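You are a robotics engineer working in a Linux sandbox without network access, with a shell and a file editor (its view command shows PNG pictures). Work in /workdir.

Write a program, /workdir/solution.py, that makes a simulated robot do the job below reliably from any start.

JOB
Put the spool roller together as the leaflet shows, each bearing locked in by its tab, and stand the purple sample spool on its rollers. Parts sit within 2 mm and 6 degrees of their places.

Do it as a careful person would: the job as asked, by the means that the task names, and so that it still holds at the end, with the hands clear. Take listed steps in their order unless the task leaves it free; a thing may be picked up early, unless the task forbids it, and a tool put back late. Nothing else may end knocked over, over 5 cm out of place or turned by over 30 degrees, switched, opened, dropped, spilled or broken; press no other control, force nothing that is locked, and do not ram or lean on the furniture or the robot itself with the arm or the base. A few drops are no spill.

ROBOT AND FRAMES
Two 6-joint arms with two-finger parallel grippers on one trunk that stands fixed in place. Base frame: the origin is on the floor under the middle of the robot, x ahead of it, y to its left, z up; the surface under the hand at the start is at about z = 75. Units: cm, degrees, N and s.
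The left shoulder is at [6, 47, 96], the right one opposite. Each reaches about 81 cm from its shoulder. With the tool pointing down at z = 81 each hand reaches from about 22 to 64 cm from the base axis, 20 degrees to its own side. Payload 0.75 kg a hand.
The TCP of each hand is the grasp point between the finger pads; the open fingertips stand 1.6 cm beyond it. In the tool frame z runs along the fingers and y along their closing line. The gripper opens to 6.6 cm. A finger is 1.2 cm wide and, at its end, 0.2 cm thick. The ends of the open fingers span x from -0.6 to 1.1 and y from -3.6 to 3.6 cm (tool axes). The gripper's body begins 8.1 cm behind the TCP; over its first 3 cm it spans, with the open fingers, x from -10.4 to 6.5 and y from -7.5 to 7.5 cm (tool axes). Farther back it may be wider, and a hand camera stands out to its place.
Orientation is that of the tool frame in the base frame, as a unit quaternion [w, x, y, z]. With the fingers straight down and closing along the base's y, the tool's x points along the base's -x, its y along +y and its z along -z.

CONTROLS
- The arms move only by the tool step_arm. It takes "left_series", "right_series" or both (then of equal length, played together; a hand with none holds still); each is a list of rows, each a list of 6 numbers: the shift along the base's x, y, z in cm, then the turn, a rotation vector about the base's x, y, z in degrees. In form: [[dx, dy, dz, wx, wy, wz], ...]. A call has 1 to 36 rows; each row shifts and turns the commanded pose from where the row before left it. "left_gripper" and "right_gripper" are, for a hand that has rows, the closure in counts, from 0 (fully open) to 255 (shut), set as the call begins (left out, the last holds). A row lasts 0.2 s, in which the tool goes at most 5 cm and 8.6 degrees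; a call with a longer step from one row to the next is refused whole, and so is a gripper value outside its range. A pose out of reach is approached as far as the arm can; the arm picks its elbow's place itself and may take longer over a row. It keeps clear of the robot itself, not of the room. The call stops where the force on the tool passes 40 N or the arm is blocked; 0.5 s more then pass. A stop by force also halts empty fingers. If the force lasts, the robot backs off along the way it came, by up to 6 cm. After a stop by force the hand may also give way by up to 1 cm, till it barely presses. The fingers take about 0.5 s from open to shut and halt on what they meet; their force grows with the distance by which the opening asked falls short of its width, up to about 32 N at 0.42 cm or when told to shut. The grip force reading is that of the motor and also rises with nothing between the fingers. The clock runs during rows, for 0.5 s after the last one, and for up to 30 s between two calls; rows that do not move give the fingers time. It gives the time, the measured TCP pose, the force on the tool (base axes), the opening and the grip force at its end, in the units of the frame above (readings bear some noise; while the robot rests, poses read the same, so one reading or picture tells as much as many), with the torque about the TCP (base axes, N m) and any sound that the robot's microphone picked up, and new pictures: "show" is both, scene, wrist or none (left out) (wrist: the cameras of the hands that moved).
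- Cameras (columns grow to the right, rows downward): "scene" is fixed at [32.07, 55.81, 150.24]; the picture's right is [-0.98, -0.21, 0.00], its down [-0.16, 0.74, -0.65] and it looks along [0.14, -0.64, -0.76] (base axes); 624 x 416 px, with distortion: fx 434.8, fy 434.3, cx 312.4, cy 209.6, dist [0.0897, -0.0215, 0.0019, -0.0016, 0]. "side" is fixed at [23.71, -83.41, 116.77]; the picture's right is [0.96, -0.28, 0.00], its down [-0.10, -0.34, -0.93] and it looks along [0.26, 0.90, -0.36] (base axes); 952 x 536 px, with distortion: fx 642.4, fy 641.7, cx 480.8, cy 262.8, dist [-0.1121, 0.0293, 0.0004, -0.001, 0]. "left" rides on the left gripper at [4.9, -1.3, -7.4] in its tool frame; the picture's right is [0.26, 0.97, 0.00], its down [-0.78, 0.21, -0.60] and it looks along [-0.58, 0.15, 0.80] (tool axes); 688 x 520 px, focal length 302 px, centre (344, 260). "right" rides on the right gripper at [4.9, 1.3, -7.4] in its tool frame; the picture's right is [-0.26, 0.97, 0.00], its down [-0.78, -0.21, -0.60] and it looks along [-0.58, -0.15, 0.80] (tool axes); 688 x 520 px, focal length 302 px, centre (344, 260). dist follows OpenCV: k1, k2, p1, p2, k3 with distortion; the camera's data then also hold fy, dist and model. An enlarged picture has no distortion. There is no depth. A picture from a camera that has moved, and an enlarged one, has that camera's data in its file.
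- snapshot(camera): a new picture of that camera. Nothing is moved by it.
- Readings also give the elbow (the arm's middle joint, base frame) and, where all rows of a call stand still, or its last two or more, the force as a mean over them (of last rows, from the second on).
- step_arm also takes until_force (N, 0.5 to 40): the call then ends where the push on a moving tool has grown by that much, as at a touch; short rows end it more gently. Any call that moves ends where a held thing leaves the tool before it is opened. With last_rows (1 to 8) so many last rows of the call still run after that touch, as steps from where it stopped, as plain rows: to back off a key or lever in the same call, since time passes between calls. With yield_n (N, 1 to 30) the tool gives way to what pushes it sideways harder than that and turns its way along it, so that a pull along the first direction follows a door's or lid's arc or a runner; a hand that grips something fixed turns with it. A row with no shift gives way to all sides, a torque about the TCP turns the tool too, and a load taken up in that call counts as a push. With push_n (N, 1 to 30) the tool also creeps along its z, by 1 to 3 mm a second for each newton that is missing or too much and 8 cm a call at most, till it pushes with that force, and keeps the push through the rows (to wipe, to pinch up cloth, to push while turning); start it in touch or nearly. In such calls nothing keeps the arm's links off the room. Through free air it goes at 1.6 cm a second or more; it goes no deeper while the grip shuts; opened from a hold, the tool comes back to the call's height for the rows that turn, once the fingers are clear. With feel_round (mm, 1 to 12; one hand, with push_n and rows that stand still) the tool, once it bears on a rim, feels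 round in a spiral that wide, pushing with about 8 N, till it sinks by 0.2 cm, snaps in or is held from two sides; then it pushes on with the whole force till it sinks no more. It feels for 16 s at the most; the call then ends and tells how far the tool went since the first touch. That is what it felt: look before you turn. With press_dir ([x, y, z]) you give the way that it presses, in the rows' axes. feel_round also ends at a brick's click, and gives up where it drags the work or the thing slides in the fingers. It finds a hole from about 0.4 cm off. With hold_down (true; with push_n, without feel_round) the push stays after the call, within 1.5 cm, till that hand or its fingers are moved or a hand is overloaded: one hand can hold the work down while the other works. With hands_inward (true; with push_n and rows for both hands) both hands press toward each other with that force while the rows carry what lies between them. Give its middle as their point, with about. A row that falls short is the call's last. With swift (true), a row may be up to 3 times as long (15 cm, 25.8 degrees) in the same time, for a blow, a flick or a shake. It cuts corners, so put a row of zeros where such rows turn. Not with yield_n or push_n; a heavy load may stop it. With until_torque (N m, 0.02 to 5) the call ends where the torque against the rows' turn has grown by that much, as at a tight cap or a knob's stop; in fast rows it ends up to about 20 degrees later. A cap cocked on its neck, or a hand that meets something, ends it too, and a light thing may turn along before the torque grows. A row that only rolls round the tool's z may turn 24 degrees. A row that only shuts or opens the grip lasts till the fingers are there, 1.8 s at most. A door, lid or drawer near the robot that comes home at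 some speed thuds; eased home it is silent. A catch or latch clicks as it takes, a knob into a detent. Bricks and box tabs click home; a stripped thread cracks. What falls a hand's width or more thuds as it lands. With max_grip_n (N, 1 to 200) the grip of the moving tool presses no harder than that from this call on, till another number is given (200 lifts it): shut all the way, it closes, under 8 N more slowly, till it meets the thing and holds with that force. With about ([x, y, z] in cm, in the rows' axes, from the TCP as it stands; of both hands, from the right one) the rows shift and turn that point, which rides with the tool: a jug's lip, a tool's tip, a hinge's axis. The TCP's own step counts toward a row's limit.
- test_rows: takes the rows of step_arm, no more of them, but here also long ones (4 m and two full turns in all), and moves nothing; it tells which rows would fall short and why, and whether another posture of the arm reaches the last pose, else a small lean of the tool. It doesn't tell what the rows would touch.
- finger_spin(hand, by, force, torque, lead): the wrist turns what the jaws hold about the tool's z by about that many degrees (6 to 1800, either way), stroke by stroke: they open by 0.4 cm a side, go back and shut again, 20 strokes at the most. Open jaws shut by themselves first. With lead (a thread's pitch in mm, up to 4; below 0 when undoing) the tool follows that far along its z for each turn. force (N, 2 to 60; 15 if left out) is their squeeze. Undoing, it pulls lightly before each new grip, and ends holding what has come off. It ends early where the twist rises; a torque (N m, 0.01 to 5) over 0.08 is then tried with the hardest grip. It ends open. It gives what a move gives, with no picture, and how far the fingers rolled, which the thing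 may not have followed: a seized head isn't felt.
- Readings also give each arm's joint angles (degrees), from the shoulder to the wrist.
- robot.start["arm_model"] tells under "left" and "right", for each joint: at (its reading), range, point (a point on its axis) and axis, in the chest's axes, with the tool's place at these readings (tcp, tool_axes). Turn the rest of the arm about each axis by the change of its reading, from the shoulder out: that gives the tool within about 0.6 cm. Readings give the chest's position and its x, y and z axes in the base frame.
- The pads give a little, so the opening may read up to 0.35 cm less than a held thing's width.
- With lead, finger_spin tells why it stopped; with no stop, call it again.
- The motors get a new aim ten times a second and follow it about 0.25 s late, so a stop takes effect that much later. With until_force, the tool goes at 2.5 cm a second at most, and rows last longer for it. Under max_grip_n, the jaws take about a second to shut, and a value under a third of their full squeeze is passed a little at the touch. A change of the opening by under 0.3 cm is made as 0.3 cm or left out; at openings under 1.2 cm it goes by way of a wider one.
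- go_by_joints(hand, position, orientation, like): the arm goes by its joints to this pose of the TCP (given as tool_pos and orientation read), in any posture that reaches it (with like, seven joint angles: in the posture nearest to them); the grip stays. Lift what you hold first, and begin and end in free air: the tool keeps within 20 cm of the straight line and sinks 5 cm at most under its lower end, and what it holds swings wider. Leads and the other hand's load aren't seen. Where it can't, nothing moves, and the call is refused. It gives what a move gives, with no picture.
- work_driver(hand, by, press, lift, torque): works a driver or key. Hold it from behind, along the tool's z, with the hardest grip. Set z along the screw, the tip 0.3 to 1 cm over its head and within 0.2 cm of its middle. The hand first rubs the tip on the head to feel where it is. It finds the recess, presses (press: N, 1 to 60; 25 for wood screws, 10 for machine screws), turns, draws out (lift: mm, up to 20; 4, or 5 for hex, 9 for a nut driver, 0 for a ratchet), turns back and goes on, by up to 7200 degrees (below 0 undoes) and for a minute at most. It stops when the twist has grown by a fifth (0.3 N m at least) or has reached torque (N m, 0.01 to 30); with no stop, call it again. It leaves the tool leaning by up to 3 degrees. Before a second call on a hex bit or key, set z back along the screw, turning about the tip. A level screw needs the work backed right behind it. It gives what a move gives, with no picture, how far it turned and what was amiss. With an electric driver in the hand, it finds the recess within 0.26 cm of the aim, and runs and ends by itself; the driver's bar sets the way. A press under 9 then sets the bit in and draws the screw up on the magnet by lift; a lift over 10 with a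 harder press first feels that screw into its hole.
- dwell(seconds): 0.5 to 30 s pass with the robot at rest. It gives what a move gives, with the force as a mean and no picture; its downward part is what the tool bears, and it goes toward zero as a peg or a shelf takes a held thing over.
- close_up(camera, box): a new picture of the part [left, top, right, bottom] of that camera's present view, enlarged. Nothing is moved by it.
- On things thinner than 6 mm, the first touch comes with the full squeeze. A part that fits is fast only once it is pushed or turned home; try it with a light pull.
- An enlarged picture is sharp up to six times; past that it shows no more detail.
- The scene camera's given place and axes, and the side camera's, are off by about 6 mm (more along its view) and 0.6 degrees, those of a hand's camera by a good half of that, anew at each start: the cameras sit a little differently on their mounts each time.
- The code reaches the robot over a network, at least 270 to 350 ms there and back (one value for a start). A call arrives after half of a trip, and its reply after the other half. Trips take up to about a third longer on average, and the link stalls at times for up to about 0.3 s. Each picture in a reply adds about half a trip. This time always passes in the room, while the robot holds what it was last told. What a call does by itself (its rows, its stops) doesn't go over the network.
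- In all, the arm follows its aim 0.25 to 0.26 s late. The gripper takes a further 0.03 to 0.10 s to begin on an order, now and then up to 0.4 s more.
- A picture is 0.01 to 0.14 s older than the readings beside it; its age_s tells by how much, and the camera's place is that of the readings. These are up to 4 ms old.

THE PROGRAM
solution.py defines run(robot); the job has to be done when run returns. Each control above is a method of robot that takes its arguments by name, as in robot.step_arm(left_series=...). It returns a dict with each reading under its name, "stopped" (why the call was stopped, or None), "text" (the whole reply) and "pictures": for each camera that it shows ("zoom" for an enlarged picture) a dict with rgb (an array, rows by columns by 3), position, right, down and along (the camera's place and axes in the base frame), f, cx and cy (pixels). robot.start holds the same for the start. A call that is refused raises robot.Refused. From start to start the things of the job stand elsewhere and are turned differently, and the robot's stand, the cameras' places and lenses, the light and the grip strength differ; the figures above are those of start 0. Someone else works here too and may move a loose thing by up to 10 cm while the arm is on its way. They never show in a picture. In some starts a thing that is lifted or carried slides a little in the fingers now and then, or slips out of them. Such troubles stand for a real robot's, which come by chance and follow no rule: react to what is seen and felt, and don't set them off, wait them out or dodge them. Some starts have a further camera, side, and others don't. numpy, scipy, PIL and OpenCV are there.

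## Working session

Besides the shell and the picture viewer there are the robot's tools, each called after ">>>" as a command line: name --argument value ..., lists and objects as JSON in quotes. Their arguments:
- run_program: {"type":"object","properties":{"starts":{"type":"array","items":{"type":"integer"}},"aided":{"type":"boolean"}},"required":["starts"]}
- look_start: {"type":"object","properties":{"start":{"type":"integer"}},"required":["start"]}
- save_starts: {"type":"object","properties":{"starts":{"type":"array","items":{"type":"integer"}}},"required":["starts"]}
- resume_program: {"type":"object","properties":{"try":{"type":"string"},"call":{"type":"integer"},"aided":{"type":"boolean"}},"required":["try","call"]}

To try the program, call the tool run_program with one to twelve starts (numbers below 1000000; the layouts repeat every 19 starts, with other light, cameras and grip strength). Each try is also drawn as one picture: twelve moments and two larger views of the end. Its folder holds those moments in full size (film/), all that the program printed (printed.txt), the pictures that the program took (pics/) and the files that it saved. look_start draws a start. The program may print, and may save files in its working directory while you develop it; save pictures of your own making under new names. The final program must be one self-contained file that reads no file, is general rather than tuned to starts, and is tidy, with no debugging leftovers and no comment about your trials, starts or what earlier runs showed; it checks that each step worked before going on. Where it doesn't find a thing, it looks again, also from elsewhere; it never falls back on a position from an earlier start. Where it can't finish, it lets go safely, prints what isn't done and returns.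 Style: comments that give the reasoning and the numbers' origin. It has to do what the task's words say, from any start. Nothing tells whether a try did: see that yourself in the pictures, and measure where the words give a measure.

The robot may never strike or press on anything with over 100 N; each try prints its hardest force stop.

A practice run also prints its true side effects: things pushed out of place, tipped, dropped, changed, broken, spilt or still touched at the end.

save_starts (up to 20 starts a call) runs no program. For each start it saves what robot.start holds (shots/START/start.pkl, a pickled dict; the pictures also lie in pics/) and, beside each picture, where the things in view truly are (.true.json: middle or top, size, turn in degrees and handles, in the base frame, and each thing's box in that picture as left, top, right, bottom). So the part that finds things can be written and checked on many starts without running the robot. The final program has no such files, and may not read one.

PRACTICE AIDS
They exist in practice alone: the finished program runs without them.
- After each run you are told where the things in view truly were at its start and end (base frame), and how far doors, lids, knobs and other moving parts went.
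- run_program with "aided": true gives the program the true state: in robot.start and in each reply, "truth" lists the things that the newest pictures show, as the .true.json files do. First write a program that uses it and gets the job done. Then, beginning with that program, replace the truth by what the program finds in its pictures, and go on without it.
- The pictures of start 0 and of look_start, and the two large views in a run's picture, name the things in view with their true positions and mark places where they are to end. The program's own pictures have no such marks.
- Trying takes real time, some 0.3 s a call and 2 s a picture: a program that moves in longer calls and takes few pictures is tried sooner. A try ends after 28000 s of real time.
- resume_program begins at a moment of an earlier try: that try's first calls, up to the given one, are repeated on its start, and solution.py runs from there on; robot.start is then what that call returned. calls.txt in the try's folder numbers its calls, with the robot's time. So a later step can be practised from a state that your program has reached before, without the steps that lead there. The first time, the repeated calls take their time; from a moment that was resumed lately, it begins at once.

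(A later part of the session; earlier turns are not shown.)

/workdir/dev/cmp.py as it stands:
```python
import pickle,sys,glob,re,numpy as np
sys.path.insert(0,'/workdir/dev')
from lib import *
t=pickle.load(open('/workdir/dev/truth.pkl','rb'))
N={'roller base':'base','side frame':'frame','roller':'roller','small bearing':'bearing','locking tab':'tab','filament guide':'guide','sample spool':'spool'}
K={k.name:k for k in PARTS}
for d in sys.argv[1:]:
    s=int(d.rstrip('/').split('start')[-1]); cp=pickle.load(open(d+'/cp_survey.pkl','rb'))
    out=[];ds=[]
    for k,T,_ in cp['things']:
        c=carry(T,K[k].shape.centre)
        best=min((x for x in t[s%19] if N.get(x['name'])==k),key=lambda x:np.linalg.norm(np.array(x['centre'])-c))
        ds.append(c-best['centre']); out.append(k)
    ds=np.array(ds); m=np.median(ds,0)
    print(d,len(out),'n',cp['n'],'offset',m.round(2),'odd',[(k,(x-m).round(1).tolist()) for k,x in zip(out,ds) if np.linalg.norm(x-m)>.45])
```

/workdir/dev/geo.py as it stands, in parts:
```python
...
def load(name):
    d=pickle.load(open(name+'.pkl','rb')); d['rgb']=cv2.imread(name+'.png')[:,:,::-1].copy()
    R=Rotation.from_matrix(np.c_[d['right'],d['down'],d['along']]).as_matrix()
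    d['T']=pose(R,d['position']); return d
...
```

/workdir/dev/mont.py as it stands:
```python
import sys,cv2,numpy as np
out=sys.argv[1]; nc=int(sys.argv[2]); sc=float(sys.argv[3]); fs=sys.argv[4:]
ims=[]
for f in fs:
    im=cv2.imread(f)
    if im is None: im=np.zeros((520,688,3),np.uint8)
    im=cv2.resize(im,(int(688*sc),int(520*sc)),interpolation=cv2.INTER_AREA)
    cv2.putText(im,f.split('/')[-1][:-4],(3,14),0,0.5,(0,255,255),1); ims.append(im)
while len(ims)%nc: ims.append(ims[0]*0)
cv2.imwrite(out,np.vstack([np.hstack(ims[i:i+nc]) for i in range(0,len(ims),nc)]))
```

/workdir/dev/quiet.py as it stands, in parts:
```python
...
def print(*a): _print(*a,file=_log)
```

>>> run_program --starts '[38,40,41,44,45,46,49,50,51,52,53,54]'

```text
start 38: the program ran to its end; ended at 269 s after 126 calls; force stops 0; side effects: none; picture: runs/017_start38/film.png
truly, at the start (base frame, cm): roller base middle [52.6, -4.0, 75.7], turned -78.0 degrees; side frame middle [47.2, 10.9, 77.9], turned 91.0 degrees; roller middle [53.2, 19.4, 76.7], turned -89.0 degrees; small bearing middle [42.0, 16.1, 76.5], turned -89.0 degrees; locking tab middle [41.4, 20.9, 77.2], turned -89.0 degrees; small bearing middle [47.0, 16.3, 76.5], turned -89.0 degrees; locking tab middle [46.9, 21.1, 77.2], turned -89.0 degrees; side frame middle [46.5, -18.5, 77.9], turned -93.0 degrees; roller middle [53.3, -31.1, 76.7], turned -123.0 degrees; small bearing middle [42.8, -22.0, 76.5], turned -51.0 degrees; locking tab middle [42.3, -33.4, 75.9], turned 32.0 degrees; small bearing middle [46.3, -23.8, 76.5], turned -93.0 degrees; locking tab middle [46.4, -33.1, 75.9], turned -10.0 degrees; filament guide middle [46.7, 31.3, 77.7], turned -89.0 degrees; sample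 spool middle [45.5, -39.6, 82.0], turned -93.0 degrees; spool tray middle [45.9, -30.8, 75.6], turned -93.0 degrees
truly, at the end (base frame, cm): roller base middle [52.6, -4.0, 75.7], turned -78.0 degrees; side frame middle [47.2, 10.9, 77.9], turned 91.0 degrees; roller middle [53.2, 19.4, 76.7], turned -89.0 degrees; small bearing middle [42.0, 16.1, 76.5], turned -89.0 degrees; locking tab middle [41.4, 20.9, 77.2], turned -89.0 degrees; small bearing middle [47.0, 16.3, 76.5], turned -89.0 degrees; locking tab middle [46.9, 21.1, 77.2], turned -89.0 degrees; side frame middle [46.5, -18.5, 77.9], turned -93.0 degrees; roller middle [53.3, -31.1, 76.7], turned -123.0 degrees; small bearing middle [42.8, -22.0, 76.5], turned -51.0 degrees; locking tab middle [42.3, -33.4, 75.9], turned 32.0 degrees; small bearing middle [46.3, -23.8, 76.5], turned -93.0 degrees; locking tab middle [46.4, -33.1, 75.9], turned -10.0 degrees; filament guide middle [46.7, 31.3, 77.7], turned -89.0 degrees; sample spool middle [45.5, -39.6, 82.0], turned -93.0 degrees; spool tray middle [45.9, -30.8, 75.6], turned -93.0 degrees

start 40: the program ran to its end; ended at 262 s after 119 calls; force stops 0; side effects: none; picture: runs/017_start40/film.png
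truly, at the start (base frame, cm): roller base middle [62.9, -7.7, 75.7], turned -74.0 degrees; side frame middle [49.7, 8.3, 77.9], turned 90.0 degrees; roller middle [55.9, 16.6, 76.7], turned -90.0 degrees; small bearing middle [44.7, 13.7, 76.5], turned -90.0 degrees; locking tab middle [44.2, 18.5, 77.2], turned -90.0 degrees; small bearing middle [49.7, 13.7, 76.5], turned -90.0 degrees; locking tab middle [49.7, 18.5, 77.2], turned -90.0 degrees; side frame middle [52.9, -23.8, 77.9], turned -93.0 degrees; roller middle [58.8, -32.4, 76.7], turned -93.0 degrees; small bearing middle [47.7, -28.9, 76.5], turned -93.0 degrees; locking tab middle [47.0, -33.7, 77.2], turned -93.0 degrees; small bearing middle [54.2, -30.8, 76.5], turned 57.0 degrees; locking tab middle [50.7, -39.4, 75.9], turned -27.0 degrees; filament guide middle [49.7, 28.7, 77.7], turned -90.0 degrees; sample spool middle [52.1, -44.9, 82.0], turned -93.0 degrees; spool tray middle [52.4, -36.1, 75.6], turned -93.0 degrees
truly, at the end (base frame, cm): roller base middle [62.9, -7.7, 75.7], turned -74.0 degrees; side frame middle [49.7, 8.3, 77.9], turned 90.0 degrees; roller middle [55.9, 16.6, 76.7], turned -90.0 degrees; small bearing middle [44.7, 13.7, 76.5], turned -90.0 degrees; locking tab middle [44.2, 18.5, 77.2], turned -90.0 degrees; small bearing middle [49.7, 13.7, 76.5], turned -90.0 degrees; locking tab middle [49.7, 18.5, 77.2], turned -90.0 degrees; side frame middle [52.9, -23.8, 77.9], turned -93.0 degrees; roller middle [58.8, -32.4, 76.7], turned -93.0 degrees; small bearing middle [47.7, -28.9, 76.5], turned -93.0 degrees; locking tab middle [47.0, -33.7, 77.2], turned -93.0 degrees; small bearing middle [54.2, -30.8, 76.5], turned 57.0 degrees; locking tab middle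 [50.7, -39.4, 75.9], turned -27.0 degrees; filament guide middle [49.7, 28.7, 77.7], turned -90.0 degrees; sample spool middle [52.1, -44.9, 82.0], turned -93.0 degrees; spool tray middle [52.4, -36.1, 75.6], turned -93.0 degrees

start 41: the program ran to its end; ended at 245 s after 118 calls; force stops 0; side effects: none; picture: runs/017_start41/film.png
truly, at the start (base frame, cm): roller base middle [36.0, -3.9, 75.7], turned -88.0 degrees; side frame middle [32.6, 10.0, 77.9], turned 94.0 degrees; roller middle [38.1, 18.7, 76.7], turned -86.0 degrees; small bearing middle [27.2, 14.9, 76.5], turned -86.0 degrees; locking tab middle [26.3, 19.7, 77.2], turned -86.0 degrees; small bearing middle [32.2, 15.3, 76.5], turned -86.0 degrees; locking tab middle [31.8, 20.1, 77.2], turned -86.0 degrees; side frame middle [31.8, -19.2, 77.9], turned -90.0 degrees; roller middle [38.3, -26.5, 76.7], turned -177.0 degrees; small bearing middle [26.8, -24.5, 76.5], turned -90.0 degrees; locking tab middle [26.3, -29.3, 77.2], turned -90.0 degrees; small bearing middle [31.0, -22.9, 76.5], turned 93.0 degrees; locking tab middle [35.0, -34.5, 75.9], turned -26.0 degrees; filament guide middle [31.1, 30.2, 77.7], turned -86.0 degrees; sample spool middle [31.9, -40.3, 82.0], turned -90.0 degrees; spool tray middle [31.8, -31.5, 75.6], turned -90.0 degrees
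truly, at the end (base frame, cm): roller base middle [36.0, -3.9, 75.7], turned -88.0 degrees; side frame middle [32.6, 10.0, 77.9], turned 94.0 degrees; roller middle [38.1, 18.7, 76.7], turned -86.0 degrees; small bearing middle [27.2, 14.9, 76.5], turned -86.0 degrees; locking tab middle [26.3, 19.7, 77.2], turned -86.0 degrees; small bearing middle [32.2, 15.3, 76.5], turned -86.0 degrees; locking tab middle [31.8, 20.1, 77.2], turned -86.0 degrees; side frame middle [31.8, -19.2, 77.9], turned -90.0 degrees; roller middle [38.3, -26.5, 76.7], turned -177.0 degrees; small bearing middle [26.8, -24.5, 76.5], turned -90.0 degrees; locking tab middle [26.3, -29.3, 77.2], turned -90.0 degrees; small bearing middle [31.0, -22.9, 76.5], turned 93.0 degrees; locking tab middle [35.0, -34.5, 75.9], turned -26.0 degrees; filament guide middle [31.1, 30.2, 77.7], turned -86.0 degrees; sample spool middle [31.9, -40.3, 82.0], turned -90.0 degrees; spool tray middle [31.8, -31.5, 75.6], turned -90.0 degrees

start 44: the program ran to its end; ended at 240 s after 106 calls; force stops 0; side effects: none; picture: runs/017_start44/film.png
truly, at the start (base frame, cm): roller base middle [52.9, -3.5, 75.7], turned 178.0 degrees; side frame middle [46.8, 10.2, 77.9], turned 89.0 degrees; roller middle [53.1, 18.5, 76.7], turned -91.0 degrees; small bearing middle [41.9, 15.7, 76.5], turned -91.0 degrees; locking tab middle [41.5, 20.5, 77.2], turned -91.0 degrees; small bearing middle [46.9, 15.6, 76.5], turned -91.0 degrees; locking tab middle [47.0, 20.4, 77.2], turned -91.0 degrees; side frame middle [46.8, -19.2, 77.9], turned -90.0 degrees; roller middle [53.0, -27.5, 76.7], turned -90.0 degrees; small bearing middle [40.9, -22.7, 76.5], turned 144.0 degrees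; locking tab middle [41.3, -29.3, 77.2], turned -90.0 degrees; small bearing middle [46.8, -24.5, 76.5], turned -90.0 degrees; locking tab middle [44.3, -32.5, 75.9], turned -76.0 degrees; filament guide middle [47.1, 30.6, 77.7], turned -91.0 degrees; sample spool middle [46.9, -40.3, 82.0], turned -90.0 degrees; roller tray middle [47.0, 22.6, 75.6], turned -91.0 degrees
truly, at the end (base frame, cm): roller base middle [52.9, -3.5, 75.7], turned 178.0 degrees; side frame middle [46.8, 10.2, 77.9], turned 89.0 degrees; roller middle [53.1, 18.5, 76.7], turned -91.0 degrees; small bearing middle [41.9, 15.7, 76.5], turned -91.0 degrees; locking tab middle [41.5, 20.5, 77.2], turned -91.0 degrees; small bearing middle [46.9, 15.6, 76.5], turned -91.0 degrees; locking tab middle [47.0, 20.4, 77.2], turned -91.0 degrees; side frame middle [46.8, -19.2, 77.9], turned -90.0 degrees; roller middle [53.0, -27.5, 76.7], turned -90.0 degrees; small bearing middle [40.9, -22.7, 76.5], turned 144.0 degrees; locking tab middle [41.3, -29.3, 77.2], turned -90.0 degrees; small bearing middle [46.8, -24.5, 76.5], turned -90.0 degrees; locking tab middle [44.3, -32.5, 75.9], turned -76.0 degrees; filament guide middle [47.1, 30.6, 77.7], turned -91.0 degrees; sample spool middle [46.9, -40.3, 82.0], turned -90.0 degrees; spool tray middle [46.8, -31.5, 75.6], turned -90.0 degrees

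start 45: the program ran to its end; ended at 218 s after 93 calls; force stops 0; side effects: none; picture: runs/017_start45/film.png
truly, at the start (base frame, cm): roller base middle [50.1, -4.6, 75.7], turned 72.0 degrees; side frame middle [51.7, 10.5, 77.9], turned 95.0 degrees; roller middle [57.1, 19.3, 76.7], turned -85.0 degrees; small bearing middle [46.2, 15.4, 76.5], turned -85.0 degrees; locking tab middle [45.3, 20.1, 77.2], turned -85.0 degrees; small bearing middle [51.2, 15.8, 76.5], turned -85.0 degrees; locking tab middle [50.8, 20.6, 77.2], turned -85.0 degrees; side frame middle [51.8, -19.2, 77.9], turned -90.0 degrees; roller middle [58.0, -27.5, 76.7], turned -90.0 degrees; small bearing middle [46.8, -26.6, 76.5], turned 52.0 degrees; locking tab middle [46.3, -29.3, 77.2], turned -90.0 degrees; small bearing middle [53.6, -24.6, 76.5], turned 1.0 degrees; locking tab middle [53.7, -30.4, 76.3], turned 121.0 degrees; filament guide middle [49.9, 30.8, 77.7], turned -85.0 degrees; sample spool middle [51.9, -40.3, 82.0], turned -90.0 degrees; roller tray middle [50.6, 22.8, 75.6], turned -85.0 degrees
truly, at the end (base frame, cm): roller base middle [50.1, -4.6, 75.7], turned 72.0 degrees; side frame middle [51.7, 10.5, 77.9], turned 95.0 degrees; roller middle [57.1, 19.3, 76.7], turned -85.0 degrees; small bearing middle [46.2, 15.4, 76.5], turned -85.0 degrees; locking tab middle [45.3, 20.1, 77.2], turned -85.0 degrees; small bearing middle [51.2, 15.8, 76.5], turned -85.0 degrees; locking tab middle [50.8, 20.6, 77.2], turned -85.0 degrees; side frame middle [51.8, -19.2, 77.9], turned -90.0 degrees; roller middle [58.0, -27.5, 76.7], turned -90.0 degrees; small bearing middle [46.8, -26.6, 76.5], turned 52.0 degrees; locking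 tab middle [46.3, -29.3, 77.2], turned -90.0 degrees; small bearing middle [53.6, -24.6, 76.5], turned 1.0 degrees; locking tab middle [53.7, -30.4, 76.3], turned 121.0 degrees; filament guide middle [49.9, 30.8, 77.7], turned -85.0 degrees; sample spool middle [51.9, -40.3, 82.0], turned -90.0 degrees; spool tray middle [51.8, -31.5, 75.6], turned -90.0 degrees

start 46: the program ran to its end; ended at 223 s after 115 calls; force stops 0; side effects: none; picture: runs/017_start46/film.png
truly, at the start (base frame, cm): roller base middle [43.4, -0.5, 75.7], turned -92.0 degrees; side frame middle [34.6, 12.4, 77.9], turned 91.0 degrees; roller middle [40.7, 20.9, 76.7], turned -89.0 degrees; small bearing middle [29.5, 17.7, 76.5], turned -89.0 degrees; locking tab middle [28.9, 22.5, 77.2], turned -89.0 degrees; small bearing middle [34.5, 17.8, 76.5], turned -89.0 degrees; locking tab middle [34.4, 22.6, 77.2], turned -89.0 degrees; side frame middle [36.8, -14.2, 77.9], turned -90.0 degrees; roller middle [43.0, -22.5, 76.7], turned -90.0 degrees; small bearing middle [31.8, -19.5, 76.5], turned -90.0 degrees; locking tab middle [31.3, -24.3, 77.2], turned -90.0 degrees; small bearing middle [39.3, -20.9, 76.5], turned 76.0 degrees; locking tab middle [33.9, -29.0, 75.9], turned 160.0 degrees; filament guide middle [34.2, 32.8, 77.7], turned -89.0 degrees; sample spool middle [36.9, -35.3, 82.0], turned -90.0 degrees; spool tray middle [36.8, -26.5, 75.6], turned -90.0 degrees
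truly, at the end (base frame, cm): roller base middle [43.4, -0.5, 75.7], turned -92.0 degrees; side frame middle [34.6, 12.4, 77.9], turned 91.0 degrees; roller middle [40.7, 20.9, 76.7], turned -89.0 degrees; small bearing middle [29.5, 17.7, 76.5], turned -89.0 degrees; locking tab middle [28.9, 22.5, 77.2], turned -89.0 degrees; small bearing middle [34.5, 17.8, 76.5], turned -89.0 degrees; locking tab middle [34.4, 22.6, 77.2], turned -89.0 degrees; side frame middle [36.8, -14.2, 77.9], turned -90.0 degrees; roller middle [43.0, -22.5, 76.7], turned -90.0 degrees; small bearing middle [31.8, -19.5, 76.5], turned -90.0 degrees; locking tab middle [31.3, -24.3, 77.2], turned -90.0 degrees; small bearing middle [39.3, -20.9, 76.5], turned 76.0 degrees; locking tab middle [33.9, -29.0, 75.9], turned 160.0 degrees; filament guide middle [34.2, 32.8, 77.7], turned -89.0 degrees; sample spool middle [36.9, -35.3, 82.0], turned -90.0 degrees; spool tray middle [36.8, -26.5, 75.6], turned -90.0 degrees

start 49: the program ran to its end; ended at 268 s after 122 calls; force stops 0; side effects: none; picture: runs/017_start49/film.png
truly, at the start (base frame, cm): roller base middle [55.5, 5.1, 75.7], turned -163.0 degrees; side frame middle [45.4, 19.0, 77.9], turned 90.0 degrees; roller middle [51.7, 27.3, 76.7], turned -90.0 degrees; small bearing middle [40.4, 24.4, 76.5], turned -90.0 degrees; locking tab middle [40.0, 29.2, 77.2], turned -90.0 degrees; small bearing middle [45.4, 24.4, 76.5], turned -90.0 degrees; locking tab middle [45.5, 29.2, 77.2], turned -90.0 degrees; side frame middle [46.8, -9.2, 77.9], turned -90.0 degrees; roller middle [53.0, -17.5, 76.7], turned -90.0 degrees; small bearing middle [41.8, -14.5, 76.5], turned -90.0 degrees; locking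 tab middle [44.4, -23.6, 75.9], turned 140.0 degrees; small bearing middle [46.8, -14.5, 76.5], turned -90.0 degrees; locking tab middle [46.8, -19.3, 77.2], turned -90.0 degrees; filament guide middle [45.6, 39.4, 77.7], turned -90.0 degrees; sample spool middle [46.9, -30.3, 82.0], turned -90.0 degrees; roller tray middle [45.5, 31.4, 75.6], turned -90.0 degrees
truly, at the end (base frame, cm): roller base middle [55.5, 5.1, 75.7], turned -163.0 degrees; side frame middle [45.4, 19.0, 77.9], turned 90.0 degrees; roller middle [51.7, 27.3, 76.7], turned -90.0 degrees; small bearing middle [40.4, 24.4, 76.5], turned -90.0 degrees; locking tab middle [40.0, 29.2, 77.2], turned -90.0 degrees; small bearing middle [45.4, 24.4, 76.5], turned -90.0 degrees; locking tab middle [45.5, 29.2, 77.2], turned -90.0 degrees; side frame middle [46.8, -9.2, 77.9], turned -90.0 degrees; roller middle [53.0, -17.5, 76.7], turned -90.0 degrees; small bearing middle [41.8, -14.5, 76.5], turned -90.0 degrees; locking tab middle [44.4, -23.6, 75.9], turned 140.0 degrees; small bearing middle [46.8, -14.5, 76.5], turned -90.0 degrees; locking tab middle [46.8, -19.3, 77.2], turned -90.0 degrees; filament guide middle [45.6, 39.4, 77.7], turned -90.0 degrees; sample spool middle [46.9, -30.3, 82.0], turned -90.0 degrees; roller tray middle [45.5, 31.4, 75.6], turned -90.0 degrees

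start 50: the program ran to its end; ended at 283 s after 135 calls; force stops 0; side effects: none; picture: runs/017_start50/film.png
truly, at the start (base frame, cm): roller base middle [35.7, -11.0, 75.7], turned -100.0 degrees; side frame middle [30.8, 4.5, 77.9], turned 91.0 degrees; roller middle [36.8, 13.0, 76.7], turned -89.0 degrees; small bearing middle [25.7, 9.8, 76.5], turned -89.0 degrees; locking tab middle [25.1, 14.6, 77.2], turned -89.0 degrees; small bearing middle [30.7, 9.9, 76.5], turned -89.0 degrees; locking tab middle [30.6, 14.7, 77.2], turned -89.0 degrees; side frame middle [33.1, -25.0, 77.9], turned -93.0 degrees; roller middle [38.9, -33.6, 76.7], turned -93.0 degrees; small bearing middle [27.8, -30.1, 76.5], turned -93.0 degrees; locking tab middle [27.0, -39.7, 75.9], turned 107.0 degrees; small bearing middle [33.0, -37.1, 76.5], turned -137.0 degrees; locking tab middle [35.0, -40.9, 75.9], turned 115.0 degrees; filament guide middle [30.4, 24.9, 77.7], turned -89.0 degrees; sample spool middle [32.2, -46.2, 82.0], turned -93.0 degrees; roller tray middle [30.5, 16.9, 75.6], turned -89.0 degrees
truly, at the end (base frame, cm): roller base middle [35.7, -11.0, 75.7], turned -100.0 degrees; side frame middle [30.8, 4.5, 77.9], turned 91.0 degrees; roller middle [36.8, 13.0, 76.7], turned -89.0 degrees; small bearing middle [25.7, 9.8, 76.5], turned -89.0 degrees; locking tab middle [25.1, 14.6, 77.2], turned -89.0 degrees; small bearing middle [30.7, 9.9, 76.5], turned -89.0 degrees; locking tab middle [30.6, 14.7, 77.2], turned -89.0 degrees; side frame middle [33.1, -25.0, 77.9], turned -93.0 degrees; roller middle [38.9, -33.6, 76.7], turned -93.0 degrees; small bearing middle [27.8, -30.1, 76.5], turned -93.0 degrees; locking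 tab middle [27.0, -39.7, 75.9], turned 107.0 degrees; small bearing middle [33.0, -37.1, 76.5], turned -137.0 degrees; locking tab middle [35.0, -40.9, 75.9], turned 115.0 degrees; filament guide middle [30.4, 24.9, 77.7], turned -89.0 degrees; sample spool middle [32.2, -46.2, 82.0], turned -93.0 degrees; spool tray middle [32.5, -37.4, 75.6], turned -93.0 degrees

start 51: the program ran to its end; ended at 266 s after 118 calls; force stops 0; side effects: none; picture: runs/017_start51/film.png
truly, at the start (base frame, cm): roller base middle [51.1, 0.0, 75.7], turned -95.0 degrees; side frame middle [47.4, 14.3, 77.9], turned 89.0 degrees; roller middle [53.8, 22.5, 76.7], turned -91.0 degrees; small bearing middle [42.5, 19.7, 76.5], turned -91.0 degrees; locking tab middle [42.1, 24.5, 77.2], turned -91.0 degrees; small bearing middle [47.5, 19.6, 76.5], turned -91.0 degrees; locking tab middle [47.6, 24.4, 77.2], turned -91.0 degrees; side frame middle [47.5, -14.4, 77.9], turned -91.0 degrees; roller middle [51.6, -27.9, 76.7], turned 134.0 degrees; small bearing middle [42.4, -19.7, 76.5], turned -91.0 degrees; locking tab middle [41.9, -24.5, 77.2], turned -91.0 degrees; small bearing middle [48.6, -17.6, 76.5], turned -81.0 degrees; locking tab middle [44.6, -30.2, 75.9], turned -178.0 degrees; filament guide middle [47.8, 34.6, 77.7], turned -91.0 degrees; sample spool middle [47.2, -38.9, 82.0], turned 88.0 degrees; roller tray middle [47.6, 26.6, 75.6], turned -91.0 degrees
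truly, at the end (base frame, cm): roller base middle [51.1, 0.0, 75.7], turned -95.0 degrees; side frame middle [47.4, 14.3, 77.9], turned 89.0 degrees; roller middle [53.8, 22.5, 76.7], turned -91.0 degrees; small bearing middle [42.5, 19.7, 76.5], turned -91.0 degrees; locking tab middle [42.1, 24.5, 77.2], turned -91.0 degrees; small bearing middle [47.5, 19.6, 76.5], turned -91.0 degrees; locking tab middle [47.6, 24.4, 77.2], turned -91.0 degrees; side frame middle [47.5, -14.4, 77.9], turned -91.0 degrees; roller middle [51.6, -27.9, 76.7], turned 134.0 degrees; small bearing middle [42.4, -19.7, 76.5], turned -91.0 degrees; locking tab middle [41.9, -24.5, 77.2], turned -91.0 degrees; small bearing middle [48.6, -17.6, 76.5], turned -81.0 degrees; locking tab middle [44.6, -30.2, 75.9], turned -178.0 degrees; filament guide middle [47.8, 34.6, 77.7], turned -91.0 degrees; sample spool middle [47.2, -38.9, 82.0], turned 88.0 degrees; spool tray middle [47.3, -26.7, 75.6], turned -91.0 degrees

start 52: the program ran to its end; ended at 254 s after 115 calls; force stops 0; side effects: none; picture: runs/017_start52/film.png
truly, at the start (base frame, cm): roller base middle [47.7, -10.5, 75.7], turned -87.0 degrees; side frame middle [46.3, 6.7, 77.9], turned 85.0 degrees; roller middle [53.2, 14.4, 76.7], turned -95.0 degrees; small bearing middle [41.8, 12.5, 76.5], turned -95.0 degrees; locking tab middle [41.7, 17.3, 77.2], turned -95.0 degrees; small bearing middle [46.7, 12.0, 76.5], turned -95.0 degrees; locking tab middle [47.2, 16.8, 77.2], turned -95.0 degrees; side frame middle [47.0, -23.4, 77.9], turned -89.0 degrees; roller middle [53.0, -34.2, 76.7], turned 84.0 degrees; small bearing middle [42.1, -28.8, 76.5], turned -89.0 degrees; locking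 tab middle [41.7, -33.6, 77.2], turned -89.0 degrees; small bearing middle [47.1, -28.7, 76.5], turned -89.0 degrees; locking tab middle [47.8, -39.5, 75.9], turned -109.0 degrees; filament guide middle [48.2, 27.0, 77.7], turned -95.0 degrees; sample spool middle [47.5, -44.5, 82.0], turned -89.0 degrees; spool tray middle [47.2, -35.7, 75.6], turned -89.0 degrees
truly, at the end (base frame, cm): roller base middle [47.7, -10.5, 75.7], turned -87.0 degrees; side frame middle [46.3, 6.7, 77.9], turned 85.0 degrees; roller middle [53.2, 14.4, 76.7], turned -95.0 degrees; small bearing middle [41.8, 12.5, 76.5], turned -95.0 degrees; locking tab middle [41.7, 17.3, 77.2], turned -95.0 degrees; small bearing middle [46.7, 12.0, 76.5], turned -95.0 degrees; locking tab middle [47.2, 16.8, 77.2], turned -95.0 degrees; side frame middle [47.0, -23.4, 77.9], turned -89.0 degrees; roller middle [53.0, -34.2, 76.7], turned 84.0 degrees; small bearing middle [42.1, -28.8, 76.5], turned -89.0 degrees; locking tab middle [41.7, -33.6, 77.2], turned -89.0 degrees; small bearing middle [47.1, -28.7, 76.5], turned -89.0 degrees; locking tab middle [47.8, -39.5, 75.9], turned -109.0 degrees; filament guide middle [48.2, 27.0, 77.7], turned -95.0 degrees; sample spool middle [47.5, -44.5, 82.0], turned -89.0 degrees; spool tray middle [47.2, -35.7, 75.6], turned -89.0 degrees
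truly, parts that move: brass insert slides from 0 (shut) to 3 (open) mm: 0 at the start, 0 to 0 on the way, 0 at the end

start 53: the program ran to its end; ended at 229 s after 111 calls; force stops 0; side effects: none; picture: runs/017_start53/film.png
truly, at the start (base frame, cm): roller base middle [42.5, -10.0, 75.7], turned -90.0 degrees; side frame middle [35.5, 3.7, 77.9], turned 83.0 degrees; roller middle [42.6, 11.3, 76.7], turned -97.0 degrees; small bearing middle [31.1, 9.6, 76.5], turned -97.0 degrees; locking tab middle [31.2, 14.4, 77.2], turned -97.0 degrees; small bearing middle [36.1, 9.0, 76.5], turned -97.0 degrees; locking tab middle [36.7, 13.8, 77.2], turned -97.0 degrees; side frame middle [36.1, -23.8, 77.9], turned -87.0 degrees; roller middle [42.7, -31.8, 76.7], turned -87.0 degrees; small bearing middle [31.4, -29.4, 76.5], turned -87.0 degrees; locking tab middle [31.1, -34.2, 77.2], turned -87.0 degrees; small bearing middle [39.0, -30.0, 76.5], turned 118.0 degrees; locking tab middle [39.1, -36.4, 75.9], turned 150.0 degrees; filament guide middle [37.8, 23.9, 77.7], turned -97.0 degrees; sample spool middle [37.3, -44.9, 82.0], turned -87.0 degrees; roller tray middle [36.9, 16.0, 75.6], turned -97.0 degrees
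truly, at the end (base frame, cm): roller base middle [42.5, -10.0, 75.7], turned -90.0 degrees; side frame middle [35.5, 3.7, 77.9], turned 83.0 degrees; roller middle [42.6, 11.3, 76.7], turned -97.0 degrees; small bearing middle [31.1, 9.6, 76.5], turned -97.0 degrees; locking tab middle [31.2, 14.4, 77.2], turned -97.0 degrees; small bearing middle [36.1, 9.0, 76.5], turned -97.0 degrees; locking tab middle [36.7, 13.8, 77.2], turned -97.0 degrees; side frame middle [36.1, -23.8, 77.9], turned -87.0 degrees; roller middle [42.7, -31.8, 76.7], turned -87.0 degrees; small bearing middle [31.4, -29.4, 76.5], turned -87.0 degrees; locking tab middle [31.1, -34.2, 77.2], turned -87.0 degrees; small bearing middle [39.0, -30.0, 76.5], turned 118.0 degrees; locking tab middle [39.1, -36.4, 75.9], turned 150.0 degrees; filament guide middle [37.8, 23.9, 77.7], turned -97.0 degrees; sample spool middle [37.3, -44.9, 82.0], turned -87.0 degrees; spool tray middle [36.8, -36.1, 75.6], turned -87.0 degrees

start 54: the program ran to its end; ended at 269 s after 120 calls; force stops 0; side effects: none; picture: runs/017_start54/film.png
truly, at the start (base frame, cm): roller base middle [55.9, -4.4, 75.7], turned -86.0 degrees; side frame middle [48.3, 9.0, 77.9], turned 95.0 degrees; roller middle [53.8, 17.9, 76.7], turned -85.0 degrees; small bearing middle [42.9, 13.9, 76.5], turned -85.0 degrees; locking tab middle [42.0, 18.6, 77.2], turned -85.0 degrees; small bearing middle [47.9, 14.3, 76.5], turned -85.0 degrees; locking tab middle [47.5, 19.1, 77.2], turned -85.0 degrees; side frame middle [47.3, -19.0, 77.9], turned -89.0 degrees; roller middle [53.7, -27.3, 76.7], turned -89.0 degrees; small bearing middle [42.4, -24.5, 76.5], turned -89.0 degrees; locking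 tab middle [42.0, -29.3, 77.2], turned -89.0 degrees; small bearing middle [47.4, -24.4, 76.5], turned -89.0 degrees; locking tab middle [45.1, -33.9, 75.9], turned 97.0 degrees; filament guide middle [46.6, 29.3, 77.7], turned -85.0 degrees; sample spool middle [47.8, -40.2, 82.0], turned -89.0 degrees; spool tray middle [47.5, -31.4, 75.6], turned -89.0 degrees
truly, at the end (base frame, cm): roller base middle [55.9, -4.4, 75.7], turned -86.0 degrees; side frame middle [48.3, 9.0, 77.9], turned 95.0 degrees; roller middle [53.8, 17.9, 76.7], turned -85.0 degrees; small bearing middle [42.9, 13.9, 76.5], turned -85.0 degrees; locking tab middle [42.0, 18.6, 77.2], turned -85.0 degrees; small bearing middle [47.9, 14.3, 76.5], turned -85.0 degrees; locking tab middle [47.5, 19.1, 77.2], turned -85.0 degrees; side frame middle [47.3, -19.0, 77.9], turned -89.0 degrees; roller middle [53.7, -27.3, 76.7], turned -89.0 degrees; small bearing middle [42.4, -24.5, 76.5], turned -89.0 degrees; locking tab middle [42.0, -29.3, 77.2], turned -89.0 degrees; small bearing middle [47.4, -24.4, 76.5], turned -89.0 degrees; locking tab middle [45.1, -33.9, 75.9], turned 97.0 degrees; filament guide middle [46.6, 29.3, 77.7], turned -85.0 degrees; sample spool middle [47.8, -40.2, 82.0], turned -89.0 degrees; spool tray middle [47.5, -31.4, 75.6], turned -89.0 degrees
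```

```bash
cd /workdir/dev; python3 cmp.py ../runs/017_*; grep -l Traceback ../runs/017*/log.txt; for d in ../runs/017*; do echo $d $(grep -c " no " $d/log.txt) $(grep YES $d/log.txt | sed 's/.*share \([0-9.]*\).*/\1/' | sort | head -2) $(grep "^cal" $d/log.txt | tail -1); done
```

```text
../runs/017_start38 15 n 126 offset [ 0.72 -0.33 -0.01] odd []
../runs/017_start40 15 n 119 offset [-0.11  0.2  -0.01] odd []
../runs/017_start41 15 n 118 offset [-0.07 -0.43 -0.01] odd [('spool', [-0.6, -0.0, -0.0]), ('tab', [-0.5, -0.0, 0.0])]
../runs/017_start44 15 n 106 offset [-0.38 -0.32 -0.01] odd []
../runs/017_start45 15 n 93 offset [-0.4  -0.07 -0.01] odd [('tab', [-0.2, 0.2, 0.4])]
../runs/017_start46 15 n 115 offset [-0.43 -0.14 -0.01] odd []
../runs/017_start49 15 n 122 offset [ 0.25  0.55 -0.01] odd []
../runs/017_start50 15 n 135 offset [ 0.44  0.27 -0.01] odd []
../runs/017_start51 15 n 118 offset [-0.36 -0.04 -0.02] odd []
../runs/017_start52 15 n 115 offset [-0.01 -0.26 -0.01] odd []
../runs/017_start53 15 n 111 offset [ 0.31  0.41 -0.02] odd [('spool', [0.5, 0.0, 0.0])]
../runs/017_start54 15 n 120 offset [ 0.76 -0.03 -0.01] odd [('tab', [-0.6, 0.4, 0.7])]
../runs/017_start38 19 0.81 0.82 cal left 1 mis 0.3 max 3.1
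../runs/017_start40 15 0.75 0.79 cal left 1 mis 0.4 max 2.0
../runs/017_start41 7 0.74 0.77 cal left 1 mis 1.1 max 1.7
../runs/017_start44 8 0.81 0.82 cal left 1 mis 0.5 max 2.3
../runs/017_start45 7 0.71 0.75 cal left 1 mis 0.3 max 2.3
../runs/017_start46 13 0.77 0.78 cal left 1 mis 0.3 max 1.7
../runs/017_start49 16 0.75 0.80 cal left 1 mis 0.3 max 1.6
../runs/017_start50 19 0.81 0.82 cal left 1 mis 0.8 max 1.6
../runs/017_start51 6 0.77 0.80 cal left 1 mis 0.5 max 2.1
../runs/017_start52 11 0.71 0.78 cal left 1 mis 0.2 max 1.2
../runs/017_start53 4 0.76 0.78 cal left 1 mis 0.5 max 2.3
../runs/017_start54 14 0.74 0.80 cal left 1 mis 0.3 max 1.6
```

```bash
cd /workdir/runs; for s in 45 54; do grep -E "tab" 017_start$s/log.txt | grep -v ^scan; done; python3 - <<'E'
import pickle
t=pickle.load(open('/workdir/dev/truth.pkl','rb'))
for l in range(19):
    print(l,[(x['name'][-7:],x['centre'][2],x['tilt']) for x in t[l] if x['name'] in('locking tab','small bearing') and x['tilt']>5])
E
f=""; for s in 45 54; do f="$f $(ls 017_start$s/*tab_y* | head -2)"; done; python3 ../dev/mont.py /tmp/m.png 2 0.9 $f
```

```text
recognise right tab YES [ 53.31 -30.41  76.04] col 1.00 share 0.79 view 0.85 p010_rec_tab_y
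recognise right tab YES [ 45.79 -29.3   77.06] col 0.81 share 0.99 view 0.70 p011_rec_tab_y
recognise left tab YES [45.06 19.98 77.09] col 1.00 share 0.85 view 0.75 p015_rec_tab_y
recognise left tab no [50.23 20.71 77.5 ] col 0.84 share 0.69 view 0.73 p016_rec_tab_n
recognise left tab YES [50.2  20.73 77.55] col 0.89 share 0.71 view 0.73 p017_rec_tab_y
thing tab [ 53.31 -30.41  76.04] [ 0.01  0.99 -0.15] 29
thing tab [ 45.74 -29.34  77.19] [-0.01  0.    1.  ] 0
thing tab [45.02 20.03 77.19] [-0.   -0.01  1.  ] 5
thing tab [50.2  20.73 77.55] [-0.06  0.07  1.  ] 3
recognise right tab YES [ 45.78 -33.89  75.8 ] col 0.98 share 0.96 view 0.96 p008_rec_tab_y
recognise right tab YES [ 42.75 -29.03  76.5 ] col 0.87 share 0.89 view 0.70 p009_rec_tab_y
recognise right tab no [ 45.95 -33.96  75.51] col 0.00 share 0.95 view 0.30 p011_rec_tab_n
recognise left tab YES [42.79 18.53 77.13] col 1.00 share 0.89 view 0.75 p014_rec_tab_y
recognise left tab no [48.25 19.05 77.14] col 0.85 share 0.81 view 0.43 p015_rec_tab_n
recognise left tab YES [47.68 19.47 77.85] col 0.65 share 0.74 view 0.71 p016_rec_tab_y
thing tab [ 45.76 -33.91  75.9 ] [0.   0.98 0.2 ] -173
thing tab [ 42.64 -29.29  77.16] [-0.04 -0.03  1.  ] 2
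thing tab [42.76 18.56 77.19] [-0.01  0.01  1.  ] 5
thing tab [47.68 19.47 77.85] [-0.1   0.1   0.99] 3
0 [('ing tab', 75.9, 79), ('ing tab', 75.9, 79)]
1 [('ing tab', 75.9, 79)]
2 [('ing tab', 75.9, 79)]
3 [('ing tab', 75.9, 79)]
4 [('ing tab', 75.9, 79), ('ing tab', 75.9, 79)]
5 []
6 [('ing tab', 75.9, 79)]
7 [('ing tab', 76.3, 101)]
8 [('ing tab', 75.9, 79)]
9 []
10 []
11 [('ing tab', 75.9, 79)]
12 [('ing tab', 75.9, 79), ('ing tab', 75.9, 79)]
13 [('ing tab', 75.9, 79)]
14 [('ing tab', 75.9, 79)]
15 [('ing tab', 75.9, 79)]
16 [('ing tab', 75.9, 79)]
17 [('bearing', 76.5, 98)]
18 [('ing tab', 75.9, 79)]
```

View /tmp/m.png

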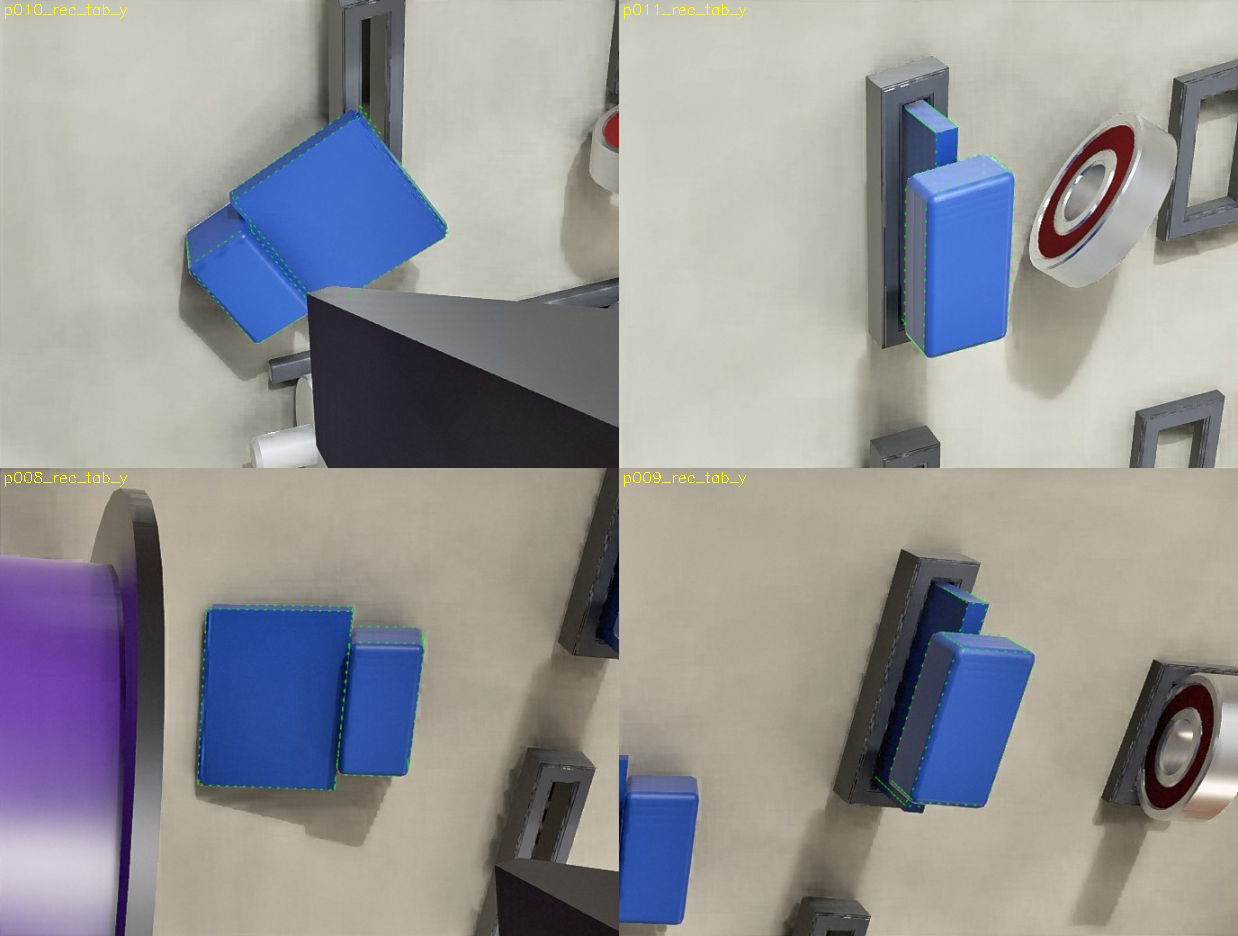

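```bash
cd /workdir/dev; cat e7.py | head -40; cut -c1-200 ../runs/010_start9/printed.txt | grep -v "^look\|^seek\|^hand" | head -60
```

```text
def run(robot):
    robot=Proxy(robot); cell,_=restore(robot,'/workdir/runs/009_start9/cp_frameright.pkl')
    arm=cell.arms[0]; base=nearest(cell,BASE,1)[0]
    T=pose(DOWN,base.T[:3,3]+[0,10,14]); cell.travel(arm,T)
    def go(aims,tag):
        a0=arm.aim.copy(); q0=arm.q.copy(); arm.play(aims)
        print(tag,'aim',arm.aim-A0,'q',arm.q-Q0,'J',np.array(arm.reply['left_joint angles']),'tcp',(arm.tool[:3,3]-P0)*10,round(arm.reply['t'],1))
    A0=arm.aim.copy(); Q0=arm.q.copy(); P0=arm.tool[:3,3].copy()
    for i in range(4): go([arm.aim],'still')
    for i in range(2): go([arm.aim]*10,'still10')
    for sgn in (1,-1):
        for i in range(14): go([arm.aim+sgn*np.array([.06,0,0,.1,.1,.1])]*2,'ramp%d'%sgn)
    for sgn in (1,-1):
        for i in range(14): go([arm.aim+sgn*np.array([0,.15,.12,0,0,0])]*2,'big%d'%sgn)
    for k in range(6):
        s=(-1)**k; go([A0+s*2*(1-(i+1)/8) for i in range(8)]+[A0]*3 if False else [A0+s*2]*3,'away'); go([A0+s*2*(1-(i+1)/8) for i in range(8)]+[A0]*3,'back%d'%s)
    for k in range(6):
        s=(-1)**k; go([A0+s*2]*3,'away'); go([A0+s*1.5*(-.62)**i for i in range(9) for _ in (0,1)]+[A0]*2,'dither%d'%s)
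    pickle.dump(MOVES,open('moves.pkl','wb'))
```

```bash
cd /workdir/dev; cat e6.py; cut -c1-170 ../runs/009_start9/printed.txt | grep -v "^look\|^seek\|^fingers" | tail -52
```

```text
def run(robot):
    robot=Proxy(robot); cell=Cell(robot); calibrate(cell,robot.start['truth']); checkpoint(cell,'cal')
    base=nearest(cell,BASE,1)[0]
    for arm in cell.arms:
        s=arm.side; other=cell.arms[s>0]
        fr=nearest(cell,FRAME,s)[0]
        cell.travel(arm,cell.view_pose(arm,base.centre,-60*s,5,24)); seek(cell,arm,base,reach=2.5); relook(cell,arm,base)
        cell.travel(other,cell.view_pose(other,base.centre+[0,0,1],60*s,40,40))
        G=grasp_pose(np.array([-.1*s,0,4.4]),np.array([0,s,0]),-UP,0.65)
        pick(cell,arm,fr,G,1.13,1.8)
        def goal(): return base.T@pose((0,0,90-90*s),(0,s*SLOT_Y,.4))
        def tool(up): return shifted(goal(),UP*up)@inv(arm.hold)
        cell.travel(arm,tool(3)); inhand(cell,arm); relook(cell,arm,base); checkpoint(cell,'hover'+arm.name)
        pt=arm.hold[:3,3]
        arm.move(tool(1.3)); arm.settle(tool(1.3),.03,pt); print('over',where(arm,goal())); witness(cell,other,goal()[:3,3]+UP*2,6)
        for up in (.9,.6,.3,0,-.3):
            arm.move(tool(up),speed=.3,rest=1) if up>.5 else arm.press(tool(up),-UP*1,goal()[:3,3]); print(up,where(arm,goal()),arm.force)
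        for f in (5,10,20):
            arm.press(arm.tool,-UP*f,goal()[:3,3]); print('F',f,where(arm,goal()),arm.force,arm.reply['text'].count('click'),[k for k in arm.reply if 'sound' in k or 'hear' in k])
        inhand(cell,arm); witness(cell,other,goal()[:3,3]+UP*2,6)
        release(cell,arm,3.0,UP,6); relook(cell,arm,fr); relook(cell,arm,base); print('seated',apart(inv(goal())@fr.T,np.eye(4)))
        cell.park(other); cell.park(arm); checkpoint(cell,'frame'+arm.name)
```

```bash
cd /workdir/runs; ls 009_start9 | grep -v jpg; for f in 009_start9/printed.txt; do wc $f; done; grep -E "^(over|F |[-0-9.]+ \[|seated|hand)" 009_start9/printed.txt | cut -c1-150; echo; grep -E "^(final|down|F |seated)" 015_start9/printed.txt | cut -c1-150
```

```text
calls.txt
cp_cal.pkl
cp_frameleft.pkl
cp_frameright.pkl
cp_hoverleft.pkl
cp_hoverright.pkl
film
film.png
log.txt
moves.pkl
pics
printed.txt
solution.py
0 0 0 009_start9/printed.txt
```

```bash
cd /workdir/runs; grep -E "^(over|F |[-0-9.]+ \[|seated|hand)" 009_start9/log.txt | cut -c1-150; echo; grep -E "^(final|down|F |seated)" 015_start9/log.txt | cut -c1-150
```

```text
hand [-0.01  0.01 -0.03 -0.52 -0.13  0.01] 0.94 p005_hand
hand [ 0.02 -0.01 -0.03 -0.03  0.19 -0.02] 0.92 p006_hand
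over [ 0.02  0.01  1.35  0.02 -0.14 -0.23]
0.9 [ 0.11 -0.14  1.26 -0.33 -0.36 -0.13] [ 0.  -1.2  0.7]
0.6 [ 0.07 -0.06  1.03 -0.21 -0.13  0.1 ] [-0.4  1.8  7.4]
0.3 [ 0.07 -0.06  1.03 -0.21 -0.13  0.1 ] [-1.9  4.3  8.4]
0 [ 0.08 -0.08  1.02 -0.32 -0.13  0.09] [-1.5  3.4 14.2]
-0.3 [-0.09 -0.2   0.3  -0.44  0.   -0.04] [-0.1  0.9  3.5]
F 5 [ 0.01 -0.15  0.13 -0.66  0.13  0.3 ] [ 2.2 -2.6 10. ] 0 []
F 10 [ 0.02 -0.17  0.13 -0.78  0.13  0.41] [ 1.  -0.5 16.1] 0 []
F 20 [ 0.03 -0.16  0.13 -0.78  0.13  0.41] [ 0.1 -0.3 23.4] 0 []
hand [ 0.02  0.02 -0.02 -0.26  0.23  0.2 ] 0.94 p009_hand
seated [-0.07 -0.02  0.14  0.17  0.24  0.02]
hand [-0.06 -0.02 -0.02 -0.44 -0.03  0.05] 0.95 p017_hand
hand [ 0.    0.   -0.01 -0.01  0.05 -0.01] 0.96 p018_hand
over [ 0.08 -0.04  1.13 -0.05 -0.09  0.21]
0.9 [ 0.02 -0.1   1.09 -0.16  0.03  0.21] [-1.7 -2.4  2.8]
0.6 [-0.14 -0.05  0.99 -0.27  0.26  0.08] [-0.9 -1.3  6.5]
0.3 [ 0.02 -0.02  0.29  0.07 -0.08  0.19] [0.1 0.2 0.5]
0 [-0.02 -0.01  0.17  0.07  0.03  0.19] [0.  0.2 3.9]
-0.3 [-0.04 -0.02  0.16  0.07  0.03  0.19] [-0.4 -2.   5.4]
F 5 [-0.07 -0.02  0.12 -0.05  0.03  0.07] [-0.7 -1.6 10.4] 0 []
F 10 [-0.09 -0.02  0.12 -0.04  0.15  0.07] [ 1.2  0.  16.8] 0 []
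F 20 [-0.11 -0.02  0.11 -0.04  0.15  0.07] [-1.4 -3.8 24.4] 0 []
hand [ 0.02 -0.06 -0.    0.76  0.2  -0.02] 0.98 p021_hand
seated [ 0.02 -0.05  0.15  0.17 -0.13  0.09]

final [ 0.07 -0.03  2.11]
final [ 0.15 -0.11  2.23]
final [ 0.11 -0.15  2.22]
final [-0.02 -0.06  2.06]
final [ 0.05 -0.06  2.21]
final [ 0.09 -0.11  2.22]
seated [ 0.17 -0.16  2.13 -0.4  -0.49  0.24]
final [-0.07 -0.22  2.2 ]
final [-0.19 -0.03  2.11]
final [-0.15 -0.18  2.19]
final [-0.11 -0.17  2.2 ]
final [-0.13 -0.1   2.18]
final [-0.15 -0.13  2.21]
seated [-0.13 -0.12  2.2  -0.62  0.49  0.04]
final [ 0.07 -0.22  1.09]
final [ 0.12 -0.28  1.08]
final [ 0.08 -0.25  1.09]
final [ 0.12 -0.31  1.09]
final [ 0.2  -0.46  1.11]
final [ 0.08 -0.31  1.09]
seated [ 0.09 -0.31  1.13 -0.91 -0.31 -0.04]
```

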